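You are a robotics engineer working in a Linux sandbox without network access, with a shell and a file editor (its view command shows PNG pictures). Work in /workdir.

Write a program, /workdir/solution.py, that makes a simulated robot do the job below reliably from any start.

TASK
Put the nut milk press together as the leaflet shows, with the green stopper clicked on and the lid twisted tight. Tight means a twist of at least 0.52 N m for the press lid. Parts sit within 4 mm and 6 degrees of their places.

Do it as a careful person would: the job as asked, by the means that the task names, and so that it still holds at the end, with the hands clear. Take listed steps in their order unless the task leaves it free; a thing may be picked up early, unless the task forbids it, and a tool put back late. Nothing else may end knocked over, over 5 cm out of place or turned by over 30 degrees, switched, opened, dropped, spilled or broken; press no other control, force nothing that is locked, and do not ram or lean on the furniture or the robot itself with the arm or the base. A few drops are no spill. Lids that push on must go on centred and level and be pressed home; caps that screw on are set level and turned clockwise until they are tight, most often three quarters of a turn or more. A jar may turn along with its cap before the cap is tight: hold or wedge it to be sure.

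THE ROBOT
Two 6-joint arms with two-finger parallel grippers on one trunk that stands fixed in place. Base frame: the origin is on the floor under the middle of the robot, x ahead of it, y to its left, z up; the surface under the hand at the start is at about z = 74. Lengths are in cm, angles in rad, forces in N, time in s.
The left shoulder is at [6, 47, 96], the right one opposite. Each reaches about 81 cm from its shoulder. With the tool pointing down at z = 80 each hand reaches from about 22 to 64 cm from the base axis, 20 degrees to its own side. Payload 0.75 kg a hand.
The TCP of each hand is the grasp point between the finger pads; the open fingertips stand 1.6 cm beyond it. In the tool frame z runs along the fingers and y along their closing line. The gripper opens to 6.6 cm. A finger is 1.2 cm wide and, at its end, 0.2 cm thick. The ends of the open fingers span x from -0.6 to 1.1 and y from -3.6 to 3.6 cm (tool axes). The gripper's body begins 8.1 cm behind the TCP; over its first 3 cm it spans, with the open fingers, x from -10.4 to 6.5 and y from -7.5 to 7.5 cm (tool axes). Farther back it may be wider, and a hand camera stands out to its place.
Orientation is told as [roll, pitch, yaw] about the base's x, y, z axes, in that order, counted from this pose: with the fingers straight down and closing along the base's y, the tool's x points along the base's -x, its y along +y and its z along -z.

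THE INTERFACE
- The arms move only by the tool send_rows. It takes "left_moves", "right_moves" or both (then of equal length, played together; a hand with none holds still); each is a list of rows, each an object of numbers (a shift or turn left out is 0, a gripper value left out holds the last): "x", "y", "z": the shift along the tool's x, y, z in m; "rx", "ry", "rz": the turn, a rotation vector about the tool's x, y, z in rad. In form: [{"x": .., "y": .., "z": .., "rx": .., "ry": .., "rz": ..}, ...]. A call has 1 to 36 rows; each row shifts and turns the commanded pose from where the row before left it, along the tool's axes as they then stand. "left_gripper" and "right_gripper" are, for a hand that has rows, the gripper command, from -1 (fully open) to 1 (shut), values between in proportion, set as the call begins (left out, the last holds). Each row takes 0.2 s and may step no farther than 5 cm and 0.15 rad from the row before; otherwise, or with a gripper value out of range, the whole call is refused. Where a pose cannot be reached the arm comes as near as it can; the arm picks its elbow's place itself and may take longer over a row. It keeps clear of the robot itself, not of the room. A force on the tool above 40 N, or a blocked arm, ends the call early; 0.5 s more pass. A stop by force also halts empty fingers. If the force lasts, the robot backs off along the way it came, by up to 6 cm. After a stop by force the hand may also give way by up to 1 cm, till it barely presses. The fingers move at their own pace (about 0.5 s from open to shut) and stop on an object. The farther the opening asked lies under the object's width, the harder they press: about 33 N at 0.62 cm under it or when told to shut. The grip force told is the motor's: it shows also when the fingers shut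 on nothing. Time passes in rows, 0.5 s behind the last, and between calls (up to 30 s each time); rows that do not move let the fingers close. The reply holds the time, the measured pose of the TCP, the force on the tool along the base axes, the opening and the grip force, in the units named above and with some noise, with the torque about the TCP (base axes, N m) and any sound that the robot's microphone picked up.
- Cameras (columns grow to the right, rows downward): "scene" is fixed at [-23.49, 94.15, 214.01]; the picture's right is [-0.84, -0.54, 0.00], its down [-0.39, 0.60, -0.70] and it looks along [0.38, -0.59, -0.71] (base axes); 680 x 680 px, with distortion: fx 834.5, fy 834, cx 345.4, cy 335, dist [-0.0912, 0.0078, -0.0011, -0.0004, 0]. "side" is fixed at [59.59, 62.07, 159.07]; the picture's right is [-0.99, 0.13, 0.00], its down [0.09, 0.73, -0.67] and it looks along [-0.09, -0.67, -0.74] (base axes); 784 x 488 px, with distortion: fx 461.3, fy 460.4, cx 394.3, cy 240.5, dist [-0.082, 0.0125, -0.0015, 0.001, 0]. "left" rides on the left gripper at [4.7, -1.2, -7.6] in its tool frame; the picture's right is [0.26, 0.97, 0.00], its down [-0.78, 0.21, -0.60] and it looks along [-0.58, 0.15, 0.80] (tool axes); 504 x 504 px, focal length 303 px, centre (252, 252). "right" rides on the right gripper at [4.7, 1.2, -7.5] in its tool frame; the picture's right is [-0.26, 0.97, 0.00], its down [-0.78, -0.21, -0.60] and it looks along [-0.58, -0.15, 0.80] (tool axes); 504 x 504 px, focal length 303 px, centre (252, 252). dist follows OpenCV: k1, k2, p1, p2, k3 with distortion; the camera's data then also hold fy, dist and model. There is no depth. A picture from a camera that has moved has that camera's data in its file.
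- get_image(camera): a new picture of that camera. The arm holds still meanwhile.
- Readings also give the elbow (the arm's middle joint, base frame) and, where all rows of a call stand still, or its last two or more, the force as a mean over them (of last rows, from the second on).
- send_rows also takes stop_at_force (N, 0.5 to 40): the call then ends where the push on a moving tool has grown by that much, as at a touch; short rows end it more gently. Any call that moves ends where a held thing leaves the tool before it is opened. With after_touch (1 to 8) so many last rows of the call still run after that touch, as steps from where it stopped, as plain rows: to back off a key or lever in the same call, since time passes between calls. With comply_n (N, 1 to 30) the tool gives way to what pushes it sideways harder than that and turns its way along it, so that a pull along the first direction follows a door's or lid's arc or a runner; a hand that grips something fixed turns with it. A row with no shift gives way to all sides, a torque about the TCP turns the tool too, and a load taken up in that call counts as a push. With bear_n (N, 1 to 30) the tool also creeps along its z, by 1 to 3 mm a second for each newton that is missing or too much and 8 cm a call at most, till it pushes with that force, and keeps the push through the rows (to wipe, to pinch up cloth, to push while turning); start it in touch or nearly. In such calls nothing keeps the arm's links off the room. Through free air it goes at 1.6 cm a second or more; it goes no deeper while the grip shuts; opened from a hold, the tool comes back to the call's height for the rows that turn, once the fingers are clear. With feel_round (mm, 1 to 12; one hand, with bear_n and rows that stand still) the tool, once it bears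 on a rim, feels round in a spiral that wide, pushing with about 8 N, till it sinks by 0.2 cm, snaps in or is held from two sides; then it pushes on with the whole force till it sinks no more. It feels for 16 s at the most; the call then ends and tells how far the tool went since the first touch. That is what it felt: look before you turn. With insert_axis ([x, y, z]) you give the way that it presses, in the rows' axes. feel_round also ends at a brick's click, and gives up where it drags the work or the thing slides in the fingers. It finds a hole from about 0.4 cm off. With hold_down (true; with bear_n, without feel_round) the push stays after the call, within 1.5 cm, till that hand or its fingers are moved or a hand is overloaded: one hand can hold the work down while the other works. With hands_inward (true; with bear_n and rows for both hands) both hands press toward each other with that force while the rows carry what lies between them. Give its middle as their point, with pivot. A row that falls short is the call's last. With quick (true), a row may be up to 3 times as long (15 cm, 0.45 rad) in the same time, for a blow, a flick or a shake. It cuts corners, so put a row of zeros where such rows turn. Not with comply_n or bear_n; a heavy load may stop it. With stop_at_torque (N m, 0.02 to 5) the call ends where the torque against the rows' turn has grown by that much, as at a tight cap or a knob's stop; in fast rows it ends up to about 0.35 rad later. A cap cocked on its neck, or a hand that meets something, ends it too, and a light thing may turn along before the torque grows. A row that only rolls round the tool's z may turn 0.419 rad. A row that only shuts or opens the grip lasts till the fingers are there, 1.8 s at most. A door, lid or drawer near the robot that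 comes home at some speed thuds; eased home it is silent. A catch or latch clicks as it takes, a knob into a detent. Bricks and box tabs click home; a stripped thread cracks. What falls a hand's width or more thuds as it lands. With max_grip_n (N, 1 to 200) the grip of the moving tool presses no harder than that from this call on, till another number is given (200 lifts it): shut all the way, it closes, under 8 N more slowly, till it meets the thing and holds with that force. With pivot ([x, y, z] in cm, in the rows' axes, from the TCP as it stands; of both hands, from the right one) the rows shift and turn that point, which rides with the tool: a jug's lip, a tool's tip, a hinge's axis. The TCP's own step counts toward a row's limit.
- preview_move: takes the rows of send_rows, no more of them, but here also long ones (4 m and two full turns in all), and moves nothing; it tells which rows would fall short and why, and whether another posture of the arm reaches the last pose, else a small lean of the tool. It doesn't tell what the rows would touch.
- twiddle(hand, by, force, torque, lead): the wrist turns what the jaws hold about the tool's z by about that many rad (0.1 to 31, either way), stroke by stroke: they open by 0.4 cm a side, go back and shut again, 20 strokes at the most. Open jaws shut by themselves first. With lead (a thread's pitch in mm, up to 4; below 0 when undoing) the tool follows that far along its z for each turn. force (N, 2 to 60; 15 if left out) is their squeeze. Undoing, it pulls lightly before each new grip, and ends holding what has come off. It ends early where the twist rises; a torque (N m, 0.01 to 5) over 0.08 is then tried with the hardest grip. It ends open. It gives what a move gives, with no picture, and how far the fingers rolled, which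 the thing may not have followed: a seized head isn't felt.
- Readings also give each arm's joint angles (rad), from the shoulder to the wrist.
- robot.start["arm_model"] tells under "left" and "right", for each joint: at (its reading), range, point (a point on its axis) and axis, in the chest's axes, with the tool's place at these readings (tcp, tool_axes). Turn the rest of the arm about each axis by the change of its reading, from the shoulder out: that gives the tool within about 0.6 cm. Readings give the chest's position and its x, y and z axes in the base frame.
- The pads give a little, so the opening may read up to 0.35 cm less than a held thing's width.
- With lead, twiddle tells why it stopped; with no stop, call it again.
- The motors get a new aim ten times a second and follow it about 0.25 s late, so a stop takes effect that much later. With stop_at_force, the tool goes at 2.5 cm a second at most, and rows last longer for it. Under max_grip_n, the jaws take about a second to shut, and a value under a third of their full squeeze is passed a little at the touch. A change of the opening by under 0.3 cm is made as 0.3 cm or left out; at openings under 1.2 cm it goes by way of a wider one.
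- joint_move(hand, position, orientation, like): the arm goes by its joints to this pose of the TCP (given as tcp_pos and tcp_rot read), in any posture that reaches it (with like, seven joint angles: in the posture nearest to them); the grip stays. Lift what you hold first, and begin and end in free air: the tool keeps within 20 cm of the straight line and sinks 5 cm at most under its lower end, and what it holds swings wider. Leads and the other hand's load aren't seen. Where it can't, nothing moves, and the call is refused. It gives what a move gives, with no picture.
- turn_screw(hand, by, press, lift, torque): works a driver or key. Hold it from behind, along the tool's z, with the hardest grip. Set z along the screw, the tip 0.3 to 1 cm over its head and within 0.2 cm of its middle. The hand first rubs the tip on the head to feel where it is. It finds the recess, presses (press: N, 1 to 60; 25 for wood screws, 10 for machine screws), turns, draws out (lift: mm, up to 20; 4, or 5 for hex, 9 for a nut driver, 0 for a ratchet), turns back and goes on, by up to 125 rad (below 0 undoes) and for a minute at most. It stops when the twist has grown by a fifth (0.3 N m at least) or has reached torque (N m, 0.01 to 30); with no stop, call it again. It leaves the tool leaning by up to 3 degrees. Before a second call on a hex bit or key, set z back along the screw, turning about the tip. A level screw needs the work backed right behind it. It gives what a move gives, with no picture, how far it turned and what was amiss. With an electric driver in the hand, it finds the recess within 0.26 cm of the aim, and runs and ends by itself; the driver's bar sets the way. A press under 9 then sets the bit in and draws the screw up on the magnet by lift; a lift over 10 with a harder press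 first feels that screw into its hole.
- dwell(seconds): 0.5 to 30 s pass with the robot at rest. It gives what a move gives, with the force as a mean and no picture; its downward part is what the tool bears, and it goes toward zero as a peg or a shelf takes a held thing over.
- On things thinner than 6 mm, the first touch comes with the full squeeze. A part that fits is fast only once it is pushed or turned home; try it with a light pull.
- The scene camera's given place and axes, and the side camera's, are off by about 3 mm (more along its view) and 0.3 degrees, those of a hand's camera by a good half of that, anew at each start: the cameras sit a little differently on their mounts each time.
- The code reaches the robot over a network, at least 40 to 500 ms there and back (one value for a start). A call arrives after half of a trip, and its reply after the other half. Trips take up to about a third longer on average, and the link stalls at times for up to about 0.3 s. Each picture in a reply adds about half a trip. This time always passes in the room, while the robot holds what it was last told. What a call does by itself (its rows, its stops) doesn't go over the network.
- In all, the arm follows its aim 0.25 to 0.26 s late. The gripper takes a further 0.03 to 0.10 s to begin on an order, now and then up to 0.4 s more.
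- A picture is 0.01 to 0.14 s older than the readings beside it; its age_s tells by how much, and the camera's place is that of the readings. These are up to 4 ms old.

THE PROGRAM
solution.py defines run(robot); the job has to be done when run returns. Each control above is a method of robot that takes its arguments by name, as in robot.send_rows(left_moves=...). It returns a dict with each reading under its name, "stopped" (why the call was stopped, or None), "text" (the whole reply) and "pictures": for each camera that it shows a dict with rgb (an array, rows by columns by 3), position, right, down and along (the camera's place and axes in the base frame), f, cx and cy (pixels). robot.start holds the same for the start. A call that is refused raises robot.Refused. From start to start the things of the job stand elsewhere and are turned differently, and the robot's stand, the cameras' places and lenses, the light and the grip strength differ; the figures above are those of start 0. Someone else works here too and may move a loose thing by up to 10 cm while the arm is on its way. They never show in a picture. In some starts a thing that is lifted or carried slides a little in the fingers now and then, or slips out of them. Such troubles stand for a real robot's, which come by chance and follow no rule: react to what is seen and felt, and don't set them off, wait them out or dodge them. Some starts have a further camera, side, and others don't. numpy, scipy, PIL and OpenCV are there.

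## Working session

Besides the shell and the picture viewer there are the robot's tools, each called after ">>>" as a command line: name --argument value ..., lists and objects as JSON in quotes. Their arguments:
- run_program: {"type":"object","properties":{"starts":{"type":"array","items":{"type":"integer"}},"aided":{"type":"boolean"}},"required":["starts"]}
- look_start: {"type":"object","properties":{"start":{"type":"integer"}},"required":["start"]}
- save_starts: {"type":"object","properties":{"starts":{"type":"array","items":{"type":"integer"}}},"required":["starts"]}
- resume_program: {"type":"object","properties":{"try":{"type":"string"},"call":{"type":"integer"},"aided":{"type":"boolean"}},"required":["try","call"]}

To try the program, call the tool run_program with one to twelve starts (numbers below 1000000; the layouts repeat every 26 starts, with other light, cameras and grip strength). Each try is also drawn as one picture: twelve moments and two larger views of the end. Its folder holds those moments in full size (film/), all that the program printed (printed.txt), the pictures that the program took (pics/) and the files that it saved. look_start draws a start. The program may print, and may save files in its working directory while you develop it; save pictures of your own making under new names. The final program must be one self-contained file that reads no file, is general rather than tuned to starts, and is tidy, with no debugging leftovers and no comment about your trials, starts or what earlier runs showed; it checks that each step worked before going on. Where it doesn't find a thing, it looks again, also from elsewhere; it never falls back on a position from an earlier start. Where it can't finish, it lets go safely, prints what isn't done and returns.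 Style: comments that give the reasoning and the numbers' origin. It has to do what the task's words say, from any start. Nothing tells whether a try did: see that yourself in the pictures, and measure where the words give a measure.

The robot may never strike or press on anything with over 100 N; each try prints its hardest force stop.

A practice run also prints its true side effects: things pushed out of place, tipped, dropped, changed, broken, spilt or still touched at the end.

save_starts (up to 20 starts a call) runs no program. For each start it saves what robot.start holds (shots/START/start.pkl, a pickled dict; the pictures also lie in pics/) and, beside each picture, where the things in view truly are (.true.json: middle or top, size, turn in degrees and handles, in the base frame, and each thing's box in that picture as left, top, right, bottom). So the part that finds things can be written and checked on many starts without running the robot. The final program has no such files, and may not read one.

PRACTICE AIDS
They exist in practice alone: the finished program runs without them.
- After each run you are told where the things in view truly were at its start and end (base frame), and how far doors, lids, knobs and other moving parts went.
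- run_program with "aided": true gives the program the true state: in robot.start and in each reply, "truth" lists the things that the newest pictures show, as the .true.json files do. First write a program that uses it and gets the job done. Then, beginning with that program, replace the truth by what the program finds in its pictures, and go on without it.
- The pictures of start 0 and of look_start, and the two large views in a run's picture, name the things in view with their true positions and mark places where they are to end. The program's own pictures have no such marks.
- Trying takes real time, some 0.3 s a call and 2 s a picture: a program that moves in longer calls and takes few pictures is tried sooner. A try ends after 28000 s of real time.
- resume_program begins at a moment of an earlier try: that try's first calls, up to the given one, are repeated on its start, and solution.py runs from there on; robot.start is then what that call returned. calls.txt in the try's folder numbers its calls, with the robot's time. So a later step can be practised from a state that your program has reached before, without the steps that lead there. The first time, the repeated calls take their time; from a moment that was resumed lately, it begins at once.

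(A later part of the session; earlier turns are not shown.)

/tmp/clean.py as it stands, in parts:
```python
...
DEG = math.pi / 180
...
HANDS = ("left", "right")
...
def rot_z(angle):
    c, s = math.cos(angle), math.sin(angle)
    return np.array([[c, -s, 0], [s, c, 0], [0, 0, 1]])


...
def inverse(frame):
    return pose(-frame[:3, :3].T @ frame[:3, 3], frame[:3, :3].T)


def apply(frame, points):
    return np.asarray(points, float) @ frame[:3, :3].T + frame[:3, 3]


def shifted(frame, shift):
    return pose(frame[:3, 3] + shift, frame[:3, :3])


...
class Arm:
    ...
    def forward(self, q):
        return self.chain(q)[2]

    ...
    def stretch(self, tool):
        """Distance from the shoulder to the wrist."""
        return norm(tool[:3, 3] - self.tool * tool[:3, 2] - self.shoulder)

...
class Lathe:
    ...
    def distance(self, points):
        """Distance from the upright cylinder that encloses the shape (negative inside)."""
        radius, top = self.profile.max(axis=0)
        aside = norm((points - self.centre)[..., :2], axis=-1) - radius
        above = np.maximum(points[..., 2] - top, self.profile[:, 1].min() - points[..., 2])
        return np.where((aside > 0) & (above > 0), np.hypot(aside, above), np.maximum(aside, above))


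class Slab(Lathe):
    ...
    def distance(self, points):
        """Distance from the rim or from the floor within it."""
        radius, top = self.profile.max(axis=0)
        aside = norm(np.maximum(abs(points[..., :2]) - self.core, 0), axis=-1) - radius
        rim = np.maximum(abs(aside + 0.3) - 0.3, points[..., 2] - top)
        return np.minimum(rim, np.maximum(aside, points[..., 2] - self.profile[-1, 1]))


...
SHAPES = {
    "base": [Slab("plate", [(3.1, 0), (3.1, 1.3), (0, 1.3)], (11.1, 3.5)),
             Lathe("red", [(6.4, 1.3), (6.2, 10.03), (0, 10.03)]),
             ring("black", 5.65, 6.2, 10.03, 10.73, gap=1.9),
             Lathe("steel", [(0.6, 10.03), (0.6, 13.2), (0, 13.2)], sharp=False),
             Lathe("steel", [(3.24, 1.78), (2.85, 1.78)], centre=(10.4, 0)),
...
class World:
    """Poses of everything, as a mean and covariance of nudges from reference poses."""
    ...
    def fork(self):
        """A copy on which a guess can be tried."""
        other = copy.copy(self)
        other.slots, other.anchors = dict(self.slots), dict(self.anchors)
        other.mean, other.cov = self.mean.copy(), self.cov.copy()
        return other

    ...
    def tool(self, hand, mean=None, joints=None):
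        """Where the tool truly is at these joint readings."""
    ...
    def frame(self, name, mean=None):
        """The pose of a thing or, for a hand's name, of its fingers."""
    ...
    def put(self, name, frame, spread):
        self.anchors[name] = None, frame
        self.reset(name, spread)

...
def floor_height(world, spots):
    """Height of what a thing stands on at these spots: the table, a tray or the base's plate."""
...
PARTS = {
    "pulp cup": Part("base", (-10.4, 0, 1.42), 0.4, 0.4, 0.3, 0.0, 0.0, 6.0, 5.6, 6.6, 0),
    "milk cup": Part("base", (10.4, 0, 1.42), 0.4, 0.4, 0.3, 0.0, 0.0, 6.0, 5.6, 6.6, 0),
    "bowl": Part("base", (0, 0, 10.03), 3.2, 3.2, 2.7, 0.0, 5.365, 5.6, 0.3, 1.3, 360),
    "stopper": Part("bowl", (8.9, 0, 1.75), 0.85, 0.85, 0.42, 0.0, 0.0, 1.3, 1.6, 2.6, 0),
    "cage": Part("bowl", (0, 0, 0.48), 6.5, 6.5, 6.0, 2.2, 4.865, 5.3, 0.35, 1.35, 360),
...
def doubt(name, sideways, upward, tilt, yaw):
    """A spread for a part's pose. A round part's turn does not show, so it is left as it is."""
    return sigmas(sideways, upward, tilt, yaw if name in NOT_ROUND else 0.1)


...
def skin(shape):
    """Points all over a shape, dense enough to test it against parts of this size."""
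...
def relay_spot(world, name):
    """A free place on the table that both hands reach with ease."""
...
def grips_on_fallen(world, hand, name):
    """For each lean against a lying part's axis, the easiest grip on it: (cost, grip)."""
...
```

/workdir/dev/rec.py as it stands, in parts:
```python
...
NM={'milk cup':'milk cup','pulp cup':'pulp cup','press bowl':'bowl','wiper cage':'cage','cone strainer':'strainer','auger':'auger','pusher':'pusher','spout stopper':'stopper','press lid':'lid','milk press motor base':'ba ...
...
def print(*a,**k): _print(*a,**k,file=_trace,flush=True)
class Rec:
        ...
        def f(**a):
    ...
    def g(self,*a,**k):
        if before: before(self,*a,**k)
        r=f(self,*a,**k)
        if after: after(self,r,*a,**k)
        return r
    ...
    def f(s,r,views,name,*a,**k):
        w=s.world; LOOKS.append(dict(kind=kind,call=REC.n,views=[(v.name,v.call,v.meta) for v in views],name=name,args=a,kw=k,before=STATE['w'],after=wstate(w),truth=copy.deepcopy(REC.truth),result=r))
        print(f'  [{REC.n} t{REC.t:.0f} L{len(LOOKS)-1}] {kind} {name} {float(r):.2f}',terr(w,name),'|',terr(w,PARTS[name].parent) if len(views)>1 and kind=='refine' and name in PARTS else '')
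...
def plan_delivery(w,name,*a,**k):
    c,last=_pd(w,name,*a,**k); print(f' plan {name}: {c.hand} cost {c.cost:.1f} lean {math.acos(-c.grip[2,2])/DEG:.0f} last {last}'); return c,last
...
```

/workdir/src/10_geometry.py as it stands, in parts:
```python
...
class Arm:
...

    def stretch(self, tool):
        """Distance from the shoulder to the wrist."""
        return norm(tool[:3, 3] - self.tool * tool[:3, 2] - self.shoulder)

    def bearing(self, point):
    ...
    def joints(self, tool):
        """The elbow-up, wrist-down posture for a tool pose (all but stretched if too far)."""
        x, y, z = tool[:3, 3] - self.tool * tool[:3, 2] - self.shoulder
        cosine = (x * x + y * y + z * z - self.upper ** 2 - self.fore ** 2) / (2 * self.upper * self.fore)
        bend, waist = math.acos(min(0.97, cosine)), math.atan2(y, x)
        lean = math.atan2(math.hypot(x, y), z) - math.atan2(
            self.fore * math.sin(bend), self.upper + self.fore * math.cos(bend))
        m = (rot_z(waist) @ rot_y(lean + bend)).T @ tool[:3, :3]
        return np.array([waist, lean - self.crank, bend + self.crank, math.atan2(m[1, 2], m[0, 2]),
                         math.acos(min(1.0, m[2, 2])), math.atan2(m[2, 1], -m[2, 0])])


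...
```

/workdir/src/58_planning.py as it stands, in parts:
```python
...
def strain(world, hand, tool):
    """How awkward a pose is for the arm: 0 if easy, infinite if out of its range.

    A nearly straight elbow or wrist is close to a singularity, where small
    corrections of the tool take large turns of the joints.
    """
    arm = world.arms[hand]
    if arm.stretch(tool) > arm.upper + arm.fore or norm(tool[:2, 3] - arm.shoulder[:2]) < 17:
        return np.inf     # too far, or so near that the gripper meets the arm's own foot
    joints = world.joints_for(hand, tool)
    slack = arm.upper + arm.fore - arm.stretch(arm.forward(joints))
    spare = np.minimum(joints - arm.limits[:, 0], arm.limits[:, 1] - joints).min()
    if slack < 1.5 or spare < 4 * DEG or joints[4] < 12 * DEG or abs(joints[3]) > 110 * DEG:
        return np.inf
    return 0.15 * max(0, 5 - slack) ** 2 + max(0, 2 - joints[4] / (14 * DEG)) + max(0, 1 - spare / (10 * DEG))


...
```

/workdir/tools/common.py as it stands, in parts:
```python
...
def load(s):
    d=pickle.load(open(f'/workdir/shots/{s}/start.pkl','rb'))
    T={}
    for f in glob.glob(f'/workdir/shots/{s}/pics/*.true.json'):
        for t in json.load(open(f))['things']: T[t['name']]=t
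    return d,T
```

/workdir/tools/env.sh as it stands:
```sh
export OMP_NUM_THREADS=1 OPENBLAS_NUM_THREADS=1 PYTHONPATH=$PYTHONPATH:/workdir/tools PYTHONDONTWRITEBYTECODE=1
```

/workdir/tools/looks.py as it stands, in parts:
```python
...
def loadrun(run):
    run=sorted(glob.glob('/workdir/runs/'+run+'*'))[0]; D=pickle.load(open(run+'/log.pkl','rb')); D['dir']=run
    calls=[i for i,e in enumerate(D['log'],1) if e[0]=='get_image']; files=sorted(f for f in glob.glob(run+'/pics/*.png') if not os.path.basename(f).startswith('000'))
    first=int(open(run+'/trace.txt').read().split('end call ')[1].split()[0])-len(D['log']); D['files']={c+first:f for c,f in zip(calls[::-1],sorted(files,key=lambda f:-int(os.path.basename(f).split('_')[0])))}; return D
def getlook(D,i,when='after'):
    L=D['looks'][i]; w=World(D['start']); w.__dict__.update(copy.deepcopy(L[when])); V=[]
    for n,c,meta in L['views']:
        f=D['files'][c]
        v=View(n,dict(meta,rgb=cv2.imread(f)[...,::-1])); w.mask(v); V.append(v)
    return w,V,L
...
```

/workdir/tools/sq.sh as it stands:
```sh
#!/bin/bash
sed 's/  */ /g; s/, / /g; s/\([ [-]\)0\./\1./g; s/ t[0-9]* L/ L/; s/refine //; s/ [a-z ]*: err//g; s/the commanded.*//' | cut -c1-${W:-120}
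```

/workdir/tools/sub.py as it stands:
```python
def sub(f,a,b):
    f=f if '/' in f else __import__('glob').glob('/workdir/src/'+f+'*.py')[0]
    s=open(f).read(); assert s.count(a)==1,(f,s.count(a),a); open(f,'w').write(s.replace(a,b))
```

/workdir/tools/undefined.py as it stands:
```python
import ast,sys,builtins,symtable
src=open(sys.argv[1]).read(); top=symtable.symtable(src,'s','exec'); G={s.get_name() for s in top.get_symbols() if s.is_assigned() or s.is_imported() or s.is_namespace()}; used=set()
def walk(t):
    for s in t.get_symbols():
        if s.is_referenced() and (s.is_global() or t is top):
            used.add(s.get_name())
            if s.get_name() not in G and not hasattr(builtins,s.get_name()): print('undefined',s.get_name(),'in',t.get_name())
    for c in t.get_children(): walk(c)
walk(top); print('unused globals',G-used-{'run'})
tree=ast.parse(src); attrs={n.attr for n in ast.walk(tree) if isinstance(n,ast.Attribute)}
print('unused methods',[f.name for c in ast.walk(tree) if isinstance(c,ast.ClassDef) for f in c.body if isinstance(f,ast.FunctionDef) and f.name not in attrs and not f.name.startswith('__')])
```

>>> run_program --starts '[113,130,132,135]' --aided true

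```text
start 113: the program ran to its end; ended at 347 s after 209 calls; force stops 0; side effects: none; picture: runs/027_start113/film.png
truly, at the start (base frame, cm): milk cup middle [44.1, -44.7, 78.2], turned -79.0 degrees; pulp cup middle [40.9, 35.8, 78.2], turned -84.0 degrees; press bowl middle [60.7, 29.5, 77.9], turned -84.0 degrees; wiper cage middle [45.0, 25.7, 77.4], turned -84.0 degrees; cone strainer middle [60.0, -26.8, 77.6], turned -79.0 degrees; auger middle [63.6, -39.9, 78.1], turned -79.0 degrees; pusher middle [53.7, -41.8, 77.7], turned -79.0 degrees; spout stopper middle [53.3, 19.1, 75.5], turned -84.0 degrees; press lid middle [46.9, -30.4, 77.8], turned -79.0 degrees; milk press motor base middle [55.5, -2.0, 80.6], turned -90.0 degrees; milk press fittings tray middle [52.8, -34.3, 74.5], turned -79.0 degrees
truly, at the end (base frame, cm): milk cup middle [44.1, -44.7, 78.2], turned -79.0 degrees; pulp cup middle [33.7, -10.7, 77.8], turned -87.0 degrees; press bowl middle [60.7, 29.5, 77.9], turned -84.0 degrees; wiper cage middle [45.3, 25.3, 77.4], turned -84.0 degrees; cone strainer middle [37.7, -0.5, 77.2], turned -46.0 degrees; auger middle [33.7, 11.1, 77.7], turned -89.0 degrees; pusher middle [53.7, -41.8, 77.7], turned -79.0 degrees; spout stopper middle [53.3, 19.1, 75.5], turned -84.0 degrees; press lid middle [46.9, -30.4, 77.8], turned -79.0 degrees; milk press fittings tray middle [52.8, -34.3, 74.5], turned -79.0 degrees; milk press parts tray middle [52.3, 28.5, 74.5], turned -84.0 degrees; brown gift box lid flap middle [31.5, -63.9, 74.1], turned to 0.0 degrees (shut 90.0, open 0.0)
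truly, parts that move: brown gift box lid flap turns from 90 (shut) to 0 (open) degrees: 0 at the start, 0 to 0 on the way, 0 at the end; brown gift box lid turns from 90 (shut) to 0 (open) degrees: 0 at the start, 0 to 0 on the way, 0 at the end; brown gift box right lid wing turns from 90 (shut) to 0 (open) degrees: 0 at the start, 0 to 0 on the way, 0 at the end; brown gift box left lid wing turns from 90 (shut) to 0 (open) degrees: 0 at the start, 0 to 0 on the way, 0 at the end
done 0

start 130: the program ran to its end; ended at 317 s after 192 calls; force stops 0; side effects: none; picture: runs/027_start130/film.png
truly, at the start (base frame, cm): milk cup middle [43.5, -48.6, 78.2], turned -95.0 degrees; pulp cup middle [43.7, 31.5, 78.2], turned -89.0 degrees; press bowl middle [62.9, 23.3, 77.9], turned -89.0 degrees; wiper cage middle [46.9, 21.1, 77.4], turned -89.0 degrees; cone strainer middle [63.6, -35.7, 77.6], turned -95.0 degrees; auger middle [63.5, -49.3, 78.1], turned -95.0 degrees; pusher middle [53.6, -48.4, 77.7], turned -95.0 degrees; spout stopper middle [54.5, 13.7, 75.5], turned -89.0 degrees; press lid middle [50.1, -35.6, 77.8], turned -95.0 degrees; milk press motor base middle [55.5, -7.0, 80.6], turned -90.0 degrees; milk press fittings tray middle [54.7, -41.0, 74.5], turned -95.0 degrees; milk press parts tray middle [54.4, 23.2, 74.5], turned -89.0 degrees
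truly, at the end (base frame, cm): milk cup middle [37.8, -2.5, 77.8], turned -110.0 degrees; pulp cup middle [43.7, 31.5, 78.2], turned -89.0 degrees; press bowl middle [62.9, 23.3, 77.9], turned -89.0 degrees; wiper cage middle [46.9, 21.1, 77.4], turned -89.0 degrees; cone strainer middle [63.6, -35.7, 77.6], turned -95.0 degrees; auger middle [63.5, -49.3, 78.1], turned -95.0 degrees; pusher middle [33.7, -10.4, 77.3], turned -92.0 degrees; spout stopper middle [54.5, 14.2, 75.5], turned -83.0 degrees; press lid middle [50.1, -35.6, 77.8], turned -95.0 degrees; milk press fittings tray middle [54.7, -41.0, 74.5], turned -95.0 degrees; milk press parts tray middle [54.4, 23.2, 74.5], turned -89.0 degrees; brown gift box lid flap middle [31.5, -68.9, 74.1], turned to 0.0 degrees (shut 90.0, open 0.0)
truly, parts that move: brown gift box lid flap turns from 90 (shut) to 0 (open) degrees: 0 at the start, 0 to 0 on the way, 0 at the end; brown gift box lid turns from 90 (shut) to 0 (open) degrees: 0 at the start, 0 to 0 on the way, 0 at the end; brown gift box right lid wing turns from 90 (shut) to 0 (open) degrees: 0 at the start, 0 to 0 on the way, 0 at the end; brown gift box left lid wing turns from 90 (shut) to 0 (open) degrees: 0 at the start, 0 to 0 on the way, 0 at the end; brown gift box right back ear turns from 90 (shut) to 0 (open) degrees: 0 at the start, 0 to 0 on the way, 0 at the end
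done 0

start 132: the program ran to its end; ended at 351 s after 175 calls; force stops 0; side effects: press pulp cup is still touched; picture: runs/027_start132/film.png
truly, at the start (base frame, cm): milk cup middle [44.0, -41.4, 78.2], turned -89.0 degrees; pulp cup middle [44.8, 37.9, 78.2], turned -93.0 degrees; press bowl middle [63.3, 28.3, 77.9], turned -93.0 degrees; wiper cage middle [47.2, 27.3, 77.4], turned -93.0 degrees; cone strainer middle [62.8, -26.6, 77.6], turned -89.0 degrees; auger middle [64.0, -40.0, 78.1], turned -89.0 degrees; pusher middle [54.0, -40.2, 77.7], turned -89.0 degrees; spout stopper middle [54.2, 19.3, 75.5], turned -93.0 degrees; press lid middle [49.3, -27.8, 77.8], turned -89.0 degrees; milk press motor base middle [55.5, -2.0, 80.6], turned -90.0 degrees; milk press fittings tray middle [54.4, -32.7, 74.5], turned -89.0 degrees; brown gift box lid flap middle [31.5, -63.9, 74.1], turned to 0.0 degrees (shut 90.0, open 0.0); milk press parts tray middle [54.8, 28.8, 74.5], turned -93.0 degrees; brown gift box right lid wing middle [41.5, -73.2, 74.1], turned to 0.0 degrees (shut 90.0, open 0.0)
truly, at the end (base frame, cm): milk cup middle [44.0, -41.4, 78.2], turned -89.0 degrees; pulp cup middle [24.7, 8.6, 89.3], turned -146.0 degrees; press bowl middle [63.3, 28.3, 77.9], turned -93.0 degrees; wiper cage middle [47.2, 27.3, 77.4], turned -93.0 degrees; cone strainer middle [37.6, -0.6, 77.2], turned -64.0 degrees; auger middle [67.3, -41.5, 77.8], turned -100.0 degrees; pusher middle [54.0, -40.2, 77.7], turned -89.0 degrees; spout stopper middle [54.2, 19.3, 75.5], turned -93.0 degrees; press lid middle [49.3, -27.8, 77.8], turned -89.0 degrees; milk press fittings tray middle [54.4, -32.7, 74.5], turned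 -89.0 degrees; milk press motor base middle [55.5, -2.0, 80.6], turned -90.0 degrees; milk press parts tray middle [54.8, 28.8, 74.5], turned -93.0 degrees; granola bar middle [51.0, -77.0, 74.8], turned -87.0 degrees; brown gift box right lid wing middle [41.5, -73.2, 74.1], turned to 0.0 degrees (shut 90.0, open 0.0); brown gift box lid flap middle [31.5, -63.9, 74.1], turned to 0.0 degrees (shut 90.0, open 0.0)
truly, parts that move: brown gift box lid flap turns from 90 (shut) to 0 (open) degrees: 0 at the start, 0 to 0 on the way, 0 at the end; brown gift box right lid wing turns from 90 (shut) to 0 (open) degrees: 0 at the start, 0 to 0 on the way, 0 at the end; brown gift box lid turns from 90 (shut) to 0 (open) degrees: 0 at the start, 0 to 0 on the way, 0 at the end; brown gift box left lid wing turns from 90 (shut) to 0 (open) degrees: 0 at the start, 0 to 0 on the way, 0 at the end
done 0

start 135: the program ran to its end; ended at 474 s after 279 calls; force stops 0; side effects: none; picture: runs/027_start135/film.png
truly, at the start (base frame, cm): milk cup middle [43.5, -33.0, 78.2], turned -88.0 degrees; pulp cup middle [42.3, 46.2, 78.2], turned -86.0 degrees; press bowl middle [61.9, 39.2, 77.9], turned -86.0 degrees; wiper cage middle [46.1, 36.0, 77.4], turned -86.0 degrees; cone strainer middle [62.0, -17.9, 77.6], turned -88.0 degrees; auger middle [63.4, -31.4, 78.1], turned -88.0 degrees; pusher middle [53.4, -31.7, 77.7], turned -88.0 degrees; spout stopper middle [54.2, 29.1, 75.5], turned -86.0 degrees; press lid middle [48.5, -19.4, 77.8], turned -88.0 degrees; milk press motor base middle [55.5, 8.0, 80.6], turned -90.0 degrees
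truly, at the end (base frame, cm): milk cup middle [45.1, 11.1, 77.8], turned -87.0 degrees; pulp cup middle [42.3, 46.2, 78.2], turned -86.0 degrees; press bowl middle [61.9, 39.2, 77.9], turned -86.0 degrees; wiper cage middle [46.1, 36.0, 77.4], turned -86.0 degrees; cone strainer middle [62.0, -17.9, 77.6], turned -88.0 degrees; auger middle [63.4, -31.4, 78.1], turned -88.0 degrees; pusher middle [37.6, 3.0, 77.3], turned -86.0 degrees; spout stopper middle [39.0, 11.0, 74.9], turned 16.0 degrees; press lid middle [48.5, -19.4, 77.8], turned -88.0 degrees; brown gift box lid flap middle [31.5, -53.9, 74.1], turned to 0.0 degrees (shut 90.0, open 0.0); milk press parts tray middle [53.4, 38.6, 74.5], turned -86.0 degrees; milk press fittings tray middle [53.7, -24.2, 74.5], turned -88.0 degrees; brown gift box lid middle [31.5, -63.5, 74.1], turned to 0.0 degrees (shut 90.0, open 0.0); brown gift box left lid wing middle [21.5, -63.2, 74.1], turned to 0.0 degrees (shut 90.0, open 0.0); brown gift box right lid wing middle [41.6, -63.2, 74.1], turned to 0.0 degrees (shut 90.0, open 0.0); milk press motor base middle [55.5, 8.0, 80.6], turned -90.0 degrees
truly, parts that move: brown gift box lid flap turns from 90 (shut) to 0 (open) degrees: 0 at the start, 0 to 0 on the way, 0 at the end; brown gift box lid turns from 90 (shut) to 0 (open) degrees: 0 at the start, 0 to 0 on the way, 0 at the end; brown gift box left lid wing turns from 90 (shut) to 0 (open) degrees: 0 at the start, 0 to 0 on the way, 0 at the end; brown gift box right lid wing turns from 90 (shut) to 0 (open) degrees: 0 at the start, 0 to 0 on the way, 0 at the end; brown gift box left back ear turns from 90 (shut) to 0 (open) degrees: 0 at the start, 0 to 0 on the way, 0 at the end
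done 0
```

```bash
cd /workdir; . tools/env.sh; for d in runs/027_*; do echo "# $d"; grep -E "topple|LIES|GOT|Fitting|plan|!!|Drawing|STUCK|Error" $d/trace.txt | W=100 tools/sq.sh | sed 's/ plan [a-z ]*://; s/ cost//; s/ lean//; s/ last//' | tr '\n' ';' | sed 's/== /\n/g'; echo; done; sed -n '/topple pulp/,/topple auger/p' runs/027_start132/trace.txt | W=110 tools/sq.sh | tail -n +10
```

```text
# runs/027_start113

topple strainer 14; right .4 27 False;LIES strainer [60.5 -27.2 77.6] 0 [-. . 1.]; right .4 27 False; left .4 27 True;GOT strainer;
topple pulp cup 90; left 1.3 20 True; !! call 103 ['heard: thud'];LIES pulp cup [41.8 33.1 78.2] 0 [-. -. 1.]; left 1.4 20 True;GOT pulp cup;
topple auger 144; right 3.7 40 True; !! call 158 ['heard: thud'];LIES auger [62.0 -41.0 78.1] 0 [ . -. 1.]; right 3.8 40 True;GOT auger;
# runs/027_start130

topple milk cup 16; right .5 10 True;LIES milk cup [43.4 -49.3 78.2] 0 [-. -. 1.]; right .5 10 True;GOT milk cup;
topple stopper 68; left 6.8 35 True; !! call 83 ['heard: thud'];LIES stopper [54.5 14.2 75.5] 0 [. . 1.];Fitting stopper no hand can get at the stopper;LIES stopper [54.5 14.2 75.5] 0 [. . 1.];Fitting stopper no hand can get at the stopper;LIES stopper [54.5 14.2 75.5] 0 [. . 1.];Fitting stopper no hand can get at the stopper;
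topple pusher 130; right .4 10 True; !! call 143 ['heard: thud'];LIES pusher [53.7 -48.5 77.7] 0 [-. . 1.]; right .4 10 True;GOT pusher;
# runs/027_start132

topple strainer 14; right .4 27 False;LIES strainer [63.0 -31.3 77.6] 0 [-. . 1.]; right .4 27 False; left .4 27 True;GOT strainer;
topple pulp cup 89; left 1.2 20 True; !! call 104 ['heard: thud'];LIES pulp cup [38.4 37.3 77.4] 100 [ .99 -.09 .14]; left 1.8 75 False; !! call 135 ["left hand out of reach approached as far as the arm can: row 19 (row 19: the arm woul;Fitting pulp cup the left arm's move ended early (out of reach); !! call 142 ["left hand out of reach approached as far as the arm can: row 12 (row 12: the arm woul; STUCK want [ -81.6 64.18 65.34 99.15 64.72 -132.34] at [ -81.58 59.69 67.32 97.95 64.57 -130.46] cm;Fitting pulp cup the left arm's move ended early (out of reach); !! call 149 ["left hand out of reach approached as far as the arm can: row 12 (row 12: the arm woul; STUCK want [ -81.71 64.68 64.55 98.94 65.39 -131.87] at [ -81.66 59.97 66.64 97.73 64.93 -129.69] c;Fitting pulp cup the left arm's move ended early (out of reach);
topple auger 149; right 3.2 35 True; !! call 160 ['the left wristt on something up to 4 N: ']; !! call 161 ['the left wristt on something up to 4 N: ']; !! call 162 ['the left wristt on something up to 4 N: ' 'heard: thud']; !! call 163 ['the left wristt on something up to 5 N: ']; !! call 164 ['the left wristt on something up to 5 N: ']; !! call 165 ['the left wristt on something up to 5 N: ']; !! call 167 ["left hand out of reach approached as far as the arm can: row 10 (row 10: the arm woul; STUCK want [ -82.13 69.58 60.32 104.83 71.84 -129.14] at [ -81.99 60.68 65.59 99.66 67.63 -128.75] ;Fitting auger the left arm's move ended early (out of reach); !! call 169 ['left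 hand out of reach approached as far as the arm can: row 30 (row 30: joint 2 at i;Fitting auger the left arm's move ended early (out of reach); !! call 170 ['left hand out of reach approached as far as the arm can: row 33 (row 33: joint 5 at i;Fitting auger the left arm's move ended early (out of reach); !! call 171 ['left hand out of reach approached as far as the arm can: row 2 (row 2: joint 5 at its;Drawing back: the left arm's move ended early (out of reach).; !! call 172 ['left hand out of reach approached as far as the arm can: row 5 (row 5: joint 5 at its;Drawing back: the left arm's move ended early (out of reach).; !! call 173 ['left hand out of reach approached as far as the arm can: row 3 (row 3: joint 5 at its;Drawing back: the left arm's move ended early (out of reach).; !! call 174 ['left hand out of reach approached as far as the arm can: row 3 (row 3: joint 5 at its;Drawing back: the left arm's move ended early (out of reach).; !! call 175 ['left hand out of reach approached as far as the arm can: row 3 (row 3: joint 5 at its;Drawing back: the left arm's move ended early (out of reach).;
# runs/027_start135

topple milk cup 14; right 1.9 30 True; !! call 27 ['heard: thud'];LIES milk cup [43.3 -32.9 78.2] 0 [-. -. 1.]; right 1.9 30 True;GOT milk cup;
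topple stopper 66; left 3.7 10 True;LIES stopper [54.0 30.4 75.3] 90 [.02 1. .01]; left 17.5 95 False; left 16.4 95 False; left 15.6 105 False; left 14.8 95 False; left 14.8 95 False;Fitting stopper the stopper is never where it was seen;LIES stopper [37.3 3.4 74.9] 90 [-.42 -.91 -.03]; left 15.9 95 False;Fitting stopper the stopper is not where it was;LIES stopper [39.0 11.0 74.9] 90 [ .27 -.96 -.03];Fitting stopper no hand can get at the stopper;
topple pusher 217; right .4 10 True; !! call 230 ['heard: thud'];LIES pusher [53.4 -31.6 77.7] 0 [. . 1.]; right .4 10 True;GOT pusher;
 !! call 104 ['heard: thud']
 [106] grip left .00 F 21.3
 [119] align left [.57 .95 .04 .82]
 [119 L25] search pulp cup 1.00 [-.22 -.08 -.44] tilt 82.0/100 | 
LIES pulp cup [38.4 37.3 77.4] 100 [ .99 -.09 .14]
 plan pulp cup: left cost 1.8 lean 75 last False
 [123 L26] pulp cup .48 [-.16 . -.48] tilt 81.8/100 | 
 [126 L27] pulp cup .34 [-.19 -.04 -.52] tilt 81.8/100 | 
 [128 L28] search pulp cup .00 [-.19 -.04 -.52] tilt 81.8/100 | 
 [129] settle x1 [-.09 .02 -.12]
 [130] settle x1 [-.06 -.07 -. ]
 [131] grip left 5.18 F 26.7
 [133 L29] pulp cup .48 [-.55 .06 -.01] tilt 87.9/99 | 
 !! call 135 ["left hand out of reach approached as far as the arm can: row 19 (row 19: the arm would meet the
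Fitting pulp cup the left arm's move ended early (out of reach)
 [141 L30] pulp cup .71 [-.27 -.09 -.33] tilt 1.3/173 | 
 !! call 142 ["left hand out of reach approached as far as the arm can: row 12 (row 12: the arm would meet the
 STUCK want [ -81.6 64.18 65.34 99.15 64.72 -132.34] at [ -81.58 59.69 67.32 97.95 64.57 -130.46] cmd [ -81.58
 [142] settle x1 [ .05 -.13 3.36]
Fitting pulp cup the left arm's move ended early (out of reach)
 [148 L31] pulp cup .66 [-.24 -.08 -.36] tilt .1/172 | 
 !! call 149 ["left hand out of reach approached as far as the arm can: row 12 (row 12: the arm would meet the
 STUCK want [ -81.71 64.68 64.55 98.94 65.39 -131.87] at [ -81.66 59.97 66.64 97.73 64.93 -129.69] cmd [ -81.6
 [149] settle x1 [ .04 -.19 3.47]
Fitting pulp cup the left arm's move ended early (out of reach)
== topple auger 149
```

```bash
cd /workdir; . tools/env.sh; sed -n '/topple stopper/,/topple pusher/p' runs/027_start135/trace.txt | grep -v settle | W=80 tools/sq.sh | sed -n '9,34p'; cat > /tmp/st.py <<'E'
from looks import *
D=loadrun('027_start135')
idx=[k for k,L in enumerate(D['looks']) if L['name']=='stopper' and L['kind']=='search']
for i in idx[1:]:
    w,V,L=getlook(D,i); f=w.frame('stopper'); print(i,f[:3,3],f[:3,2],L['truth']['stopper']['centre'],relay_spot(w,'stopper')[:2,3],w.frame('milk cup')[:2,3])
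    for h in HANDS: print('  ',h,[(round(math.acos(-g[2,2])/DEG),round(float(c),1)) for c,g in grips_on_fallen(w,h,'stopper') if c<99])
E
python3 /tmp/st.py
```

```text
 [94 L20] search stopper 1.00 [ .16 -.32 -.04] tilt 89.7/90 | 
LIES stopper [54.0 30.4 75.3] 90 [.02 1. .01]
 plan stopper: left cost 17.5 lean 95 last False
 [98 L21] stopper .67 [ .18 -.31 .11] tilt 90.6/90 | 
 [101 L22] stopper .60 [ .22 -.31 .19] tilt 92.0/90 | 
 [104] grip left 1.45 F 33.1
 [106 L23] stopper .61 [ .1 -.22 .1 ] tilt 95.9/90 | 
 [109 L24] stopper .69 [-.09 -.47 .17] tilt 93.1/96 | 
 [112] lower [.12 .18 .27] [-4.5 7.8 7.3] h -.97
 [118 L25] search milk cup 1.00 [ .03 -.65 . ] tilt .0/0 | 
 plan stopper: left cost 16.4 lean 95 last False
 [120 L26] stopper .74 [-.12 -.66 .1 ] tilt 89.7/90 | 
 [123 L27] stopper .36 [-.18 -.62 .25] tilt 89.7/90 | 
 [125 L28] search stopper 1.00 [-.17 -.59 .2 ] tilt 99.3/90 | 
 plan stopper: left cost 15.6 lean 105 last False
 [129 L29] stopper .77 [-.13 -.58 .22] tilt 98.5/90 | 
 [132 L30] stopper .74 [-.19 -.56 .25] tilt 99.6/90 | 
 [138] grip left 1.45 F 32.5
 [140 L31] stopper .61 [-.09 -.58 .19] tilt 101.2/90 | 
 [142 L32] stopper .68 [-.04 -.54 .08] tilt 99.5/92 | 
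 [144] lower [-.01 .07 .05] [-.1 .8 4.2] h -.89
 [150 L33] search milk cup 1.00 [ .28 -.48 . ] tilt .0/0 | 
 plan stopper: left cost 14.8 lean 95 last False
 [152 L34] stopper .75 [-.04 -.69 .08] tilt 99.3/90 | 
 [155 L35] stopper .47 [-.12 -.64 .1 ] tilt 99.3/90 | 
 [160] grip left 1.45 F 32.9
20 [54.13 28.98 75.25] [0.02 1.   0.01] [54.0, 30.4, 75.3] [33.71 -3.48] [37.68  2.51]
   left [(85, 4.4), (95, 3.2), (105, 2.8), (115, 3.2)]
   right []
28 [33.83 -2.23 75.28] [-0.46 -0.88 -0.16] [33.5, -2.6, 74.9] [33.72  0.5 ] [38.94  5.  ]
   left [(85, 4.4), (95, 2.7), (105, 1.3)]
   right [(65, 5.2), (75, 2.8), (85, 3.2), (95, 2.7), (105, 2.8)]
41 [36.74  1.95 74.92] [0.49 0.87 0.01] [37.3, 3.4, 74.9] [37.72  2.49] [45.14 10.62]
   left [(65, 3.8), (75, 2.1), (85, 1.7), (95, 1.8), (105, 2.4), (115, 4.5)]
   right [(95, 2.7), (105, 2.2), (115, 2.7)]
42 [37.75  3.79 74.9 ] [-0.42 -0.91 -0.03] [37.3, 3.4, 74.9] [37.71  2.49] [45.14 10.61]
   left [(75, 3.8), (85, 2.2), (95, 2.1), (105, 4.7)]
   right [(65, 3.2), (75, 3.2), (85, 3.1)]
45 [37.85  3.77 75.02] [-0.5  -0.87 -0.01] [39.0, 11.0, 74.9] [37.71  2.49] [45.12 10.63]
   left [(65, 4.3), (75, 2.3), (85, 1.4), (95, 1.4), (105, 3.8)]
   right [(55, 5.7), (65, 4.3), (75, 3.8), (85, 4.0)]
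46 [38.8  11.32 74.86] [ 0.27 -0.96 -0.03] [39.0, 11.0, 74.9] [37.7  2.5] [45.12 10.63]
   left []
   right []
```

```bash
cd /workdir; . tools/env.sh; cat > /tmp/mv.py <<'E'
from looks import *
for run in sorted(glob.glob('runs/0*/log.pkl')):
    D=pickle.load(open(run,'rb'))
    if not isinstance(D,dict) or 'log' not in D or '027' in run: continue
    last={}; touched=set()
    for i,(k,a,r) in enumerate(D['log']):
        for h in HANDS:
            if a.get(h+'_gripper')==1 and last: touched.add(min(last,key=lambda n:norm(last[n][:2]-r[h+'_tcp_pos'][:2])))
        if k!='get_image': continue
        for t in r.get('truth') or []:
            n=NM.get(t['name'])
            if n in PARTS or n in('base','tray L','tray R'):
                c=np.array([*t['centre'],t['yaw']])
                if n in last and n not in touched and norm((c-last[n])[:2])>1: print(run.split('/')[1],i,n,last[n],(c-last[n]).round(1))
                if n in PARTS or n in last or 1: last[n]=c
E
python3 /tmp/mv.py | grep -v "base\|tray" | awk '!s[$1$3]++' | head -30; python3 /tmp/mv.py | grep "base\|tray" | head
```

```text
013_start4 48 stopper [  54.8   -5.1   90.1 -133. ] [ 0.6 -0.8 -2.3 -1. ]
015_start0 83 bowl [ 62.6  23.2  80.8 -89. ] [-25.1 -25.8  -0.9  -2. ]
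016_start0 89 bowl [ 62.7  23.3  80.9 -86. ] [-25.5 -25.5  -0.9  -5. ]
016_start0 212 cage [ 47.2  21.   80.5 -88. ] [ -9.9 -23.4  -0.9  -1. ]
016_start2 86 bowl [ 62.9  28.6  80.6 -90. ] [ -7.5 -31.   12.4  -1. ]
019_start1 16 pulp cup [ 44.9  52.   78.2 -90. ] [ 8.3 -3.1  0.  -1. ]
019_start2 16 pulp cup [ 44.8  37.9  78.2 -93. ] [ 7.3 -2.9  0.   0. ]
019_start2 94 bowl [ 62.9  28.6  80.6 -89. ] [ -7.7 -30.4  12.3   0. ]
019_start3 41 lid [ 48.4 -19.2  77.8 -85. ] [-2.6 -4.1  0.   0. ]
019_start6 75 bowl [ 62.9  22.9  80.7 -88. ] [-27.6 -25.   -0.4  -1. ]
019_start6 197 cage [ 47.1  20.3  80.5 -88. ] [ -9.7 -22.4  -0.5  -1. ]
019_start8 255 cage [ 46.4  21.2  80.5 -88. ] [ -8.8 -23.6  -0.7  -2. ]
021_start1 410 pusher [ 53.1 -27.9  77.7 -93. ] [ 8.8 -1.4  0.   1. ]
021_start10 386 pusher [ 51.6 -37.5  77.7 -95. ] [ 6.4 -0.8  0.   1. ]
021_start13 343 pusher [ 52.1 -44.   77.7 -93. ] [-6.9  0.   0.   0. ]
021_start15 72 bowl [ 62.9  33.4  77.9 -87. ] [-2.8  1.1  0.   0. ]
021_start9 83 bowl [ 60.4  30.1  80.7 -77. ] [ -5.3 -31.8  12.3 -13. ]
025_start112 210 cage [ 46.3  20.8  80.4 -88. ] [ -9.1 -23.1  -0.7  -2. ]
025_start113 20 pulp cup [ 40.9  35.8  78.2 -84. ] [ 6.3 -1.3  0.  -1. ]
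026_start112 17 pulp cup [ 42.8  31.3  78.2 -87. ] [ 6.   0.8  0.  -1. ]
026_start112 219 cage [ 46.3  21.1  80.5 -90. ] [ -8.8 -23.6  -0.8   0. ]
026_start113 85 bowl [ 60.3  29.9  80.6 -79. ] [ -4.5 -31.6  12.3 -10. ]
026_start113 374 pusher [ 53.7 -41.8  77.7 -79. ] [ 2.6  9.   0.  -1. ]
026_start130 19 pulp cup [ 43.7  31.5  78.2 -89. ] [ 2.5 -1.7  0.  -1. ]
026_start130 90 bowl [ 62.7  23.3  80.5 -87. ] [-25.2 -25.7  -0.5   1. ]
026_start130 216 cage [ 47.1  21.1  80.6 -90. ] [ -9.7 -23.4  -1.    0. ]
016_start1 227 base [ 55.5  13.   80.6 -90. ] [-1.4 -1.6  0.  -7. ]
```

```bash
cd /workdir; . tools/env.sh; python3 - <<'E'
from sub import sub
sub('58','''    arm = world.arms[hand]
    if arm.stretch(tool) > arm.upper + arm.fore or norm(tool[:2, 3] - arm.shoulder[:2]) < 17:
        return np.inf     # too far, or so near that the gripper meets the arm's own foot
''','''    arm = world.arms[hand]
    wrist = arm.wrist(tool)
    # The robot refuses poses that are this near to the arm's foot, or to the stand between the arms.
    cramped = norm(tool[:2, 3] - arm.shoulder[:2]) < 17 or (wrist[0] < 14 and wrist[2] < 0)
    if cramped or norm(wrist) > arm.upper + arm.fore:
        return np.inf
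''')
sub('58','arm.stretch(arm.forward(joints))','norm(arm.wrist(arm.forward(joints)))')
sub('10','''    def stretch(self, tool):
        """Distance from the shoulder to the wrist."""
        return norm(tool[:3, 3] - self.tool * tool[:3, 2] - self.shoulder)
''','''    def wrist(self, tool):
        """The wrist's place, counted from the shoulder."""
        return tool[:3, 3] - self.tool * tool[:3, 2] - self.shoulder
''')
sub('10','x, y, z = tool[:3, 3] - self.tool * tool[:3, 2] - self.shoulder','x, y, z = self.wrist(tool)')
E
cat > tools/mc.py <<'E'
from looks import *
rng=np.random.default_rng(0)
def gap(w,n,f):
    P=np.vstack([skin(s) for s in SHAPES[n]])
    return min(s.distance(apply(inverse(w.frame(o))@f,P)).min() for o in w.anchors if o!=n and 'tray' not in o for s in SHAPES[o]), np.ptp(floor_height(w,apply(f,P[P[:,2]<.2]*1.15)[:,:2]))
for run in sys.argv[1:]:
    out=[]
    for name in PARTS:
        ck=pickle.load(open(f'runs/{run}/ck_{name.replace(" ","")}.pkl','rb')); w0=World(ck['start']); w0.__dict__.update(ck['world']); costs=[]; bad=[]
        for k in range(300):
            w=w0.fork(); n=name if k%2 else rng.choice([o for o in list(PARTS)[list(PARTS).index(name):] if norm((w.frame(o)-w.frame(name))[:3,3])<18])
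            d=rot_z(rng.uniform(0,6.28))[:,0]*rng.uniform(3,10)*(k>0); f=shifted(w.frame(n),d); g,st=gap(w,n,f)
            if k and (g<1.5 or st>.1 or abs(floor_height(w,f[:2,3])-f[2,3])>.2 or min(norm((w.frame(o)-f)[:2,3]) for o in PARTS if o!=n)<5): continue
            w.put(n,f,doubt(n,.2,.03,.1,1))
            try: costs.append(plan_delivery(w,name,('right',) if name=='stopper' else HANDS)[0].cost)
            except Trouble: costs.append(np.inf); bad.append((str(n)[:4],*f[:2,3].round().astype(int).tolist()))
            if len(costs)>=int(os.environ.get('N',9)): break
        c=np.array(costs); out.append(f'{name[:4]} {c[0]:.1f}/{c[c<np.inf].max(initial=0):.1f}'+(f' BAD{len(bad)}/{len(c)}{bad[:3]}'.replace("'",'').replace(', ',',') if bad else ''))
    print(run[4:],'; '.join(out),flush=True)
E
python3 tools/mc.py 026_start112 026_start113 026_start130 021_start1 021_start12 > /tmp/a.txt & python3 tools/mc.py 026_start132 026_start135 021_start13 021_start14 021_start15 > /tmp/b.txt; wait; cat /tmp/a.txt /tmp/b.txt
```

```text
start112 pulp 1.8/1.9; milk 0.5/0.5; bowl 0.6/0.6; stop 2.6/4.2; cage 0.4/0.4; stra 0.8/0.9; auge 2.0/2.0; lid 2.2/2.2; push 2.9/2.9
start113 pulp 1.3/1.3; milk 0.9/0.9; bowl 4.2/4.3; stop 2.6/5.0; cage 4.3/4.4; stra 1.3/1.3; auge 3.7/3.7; lid 3.4/3.4; push 4.6/4.6
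start130 pulp 1.8/1.8; milk 0.5/0.5; bowl 0.5/0.5; stop 2.7/6.4 BAD1/9[(cage,49,19)]; cage 0.4/0.5; stra 0.7/0.7; auge 2.0/2.0; lid 2.1/2.1; push 2.8/2.8
start1 pulp 0.5/0.6; milk 3.4/3.4; bowl 0.7/0.7; stop 2.8/6.2; cage 1.1/1.1; stra 0.6/0.7; auge 0.6/1.4; lid 0.6/0.6; push 0.6/0.6
start12 pulp 0.7/0.7; milk 1.5/1.5; bowl 2.0/2.2; stop 2.6/5.5; cage 2.8/2.9; stra 2.2/2.2; auge 5.3/5.3; lid 5.1/5.1; push 0.4/0.4
start132 pulp 1.2/1.2; milk 0.8/0.8; bowl 4.1/4.1; stop 2.6/5.4; cage 4.2/4.3; stra 1.2/1.3; auge 3.2/3.2; lid 3.3/3.3; push 4.0/4.2
start135 pulp 0.5/0.6; milk 2.0/2.0; bowl 1.3/1.3; stop 2.7/4.8; cage 1.8/1.9; stra 0.5/0.7; auge 0.6/0.9; lid 0.4/0.4; push 0.4/0.5
start13 pulp 1.3/1.3; milk 0.8/0.8; bowl 3.6/4.0; stop 2.7/5.9; cage 4.3/4.3; stra 1.2/1.2; auge 3.1/3.1; lid 3.2/3.2; push 3.9/4.0
start14 pulp 0.8/0.9; milk 1.3/1.4; bowl 2.0/2.1; stop 2.7/5.9; cage 2.9/2.9; stra 2.1/2.1; auge 5.0/5.0; lid 5.0/5.0; push 0.4/0.4
start15 pulp 0.7/0.7; milk 1.5/1.5; bowl 1.9/1.9; stop 2.6/5.1; cage 2.7/2.7; stra 2.2/2.2; auge 5.1/5.2; lid 0.4/0.4; push 0.4/0.4
```

```bash
cd /workdir && echo '{}' > dev/cfg.json && ls src tools dev && wc -l src/* && cat tools/build.sh && tools/build.sh /tmp/clean.py && python3 tools/undefined.py /tmp/clean.py; ls runs | tail -5
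```

```text
dev:
cfg.json
exp1.py
exp2.py
exp3.py
exp4.py
exp5.py
exp6.py
exp7.py
fallback_024.py
rec.py

src:
00_head.py
10_geometry.py
20_shapes.py
25_models.py
30_vision.py
40_world.py
50_search.py
55_parts.py
58_planning.py
60_motion.py
70_eyes.py
75_hands.py
80_job.py

tools:
ba.py
brief.sh
build.sh
calls.py
coltune.py
common.py
crops.py
dims.py
edgestat.py
env.sh
explib.py
held.py
inhand.py
last.sh
lid.sh
lidcalls.py
looks.py
mc.py
mont.py
moves.py
off.py
replay.py
slides.py
slips.py
sq.sh
sub.py
sum.sh
sv.py
tune.py
undefined.py
vs.py
    31 src/00_head.py
   159 src/10_geometry.py
   146 src/20_shapes.py
    87 src/25_models.py
   227 src/30_vision.py
   254 src/40_world.py
   214 src/50_search.py
    70 src/55_parts.py
   247 src/58_planning.py
   155 src/60_motion.py
    75 src/70_eyes.py
   143 src/75_hands.py
   401 src/80_job.py
  2209 total
#!/bin/bash
# build.sh out [extra files]
out=$1; shift
python3 - "$out" /workdir/src/[0-9]*.py "$@" <<'P'
import sys
open(sys.argv[1],'w').write('\n\n\n'.join(open(f).read().strip('\n') for f in sys.argv[2:])+'\n')
P
unused globals set()
unused methods []
026_start137
027_start113
027_start130
027_start132
027_start135
```

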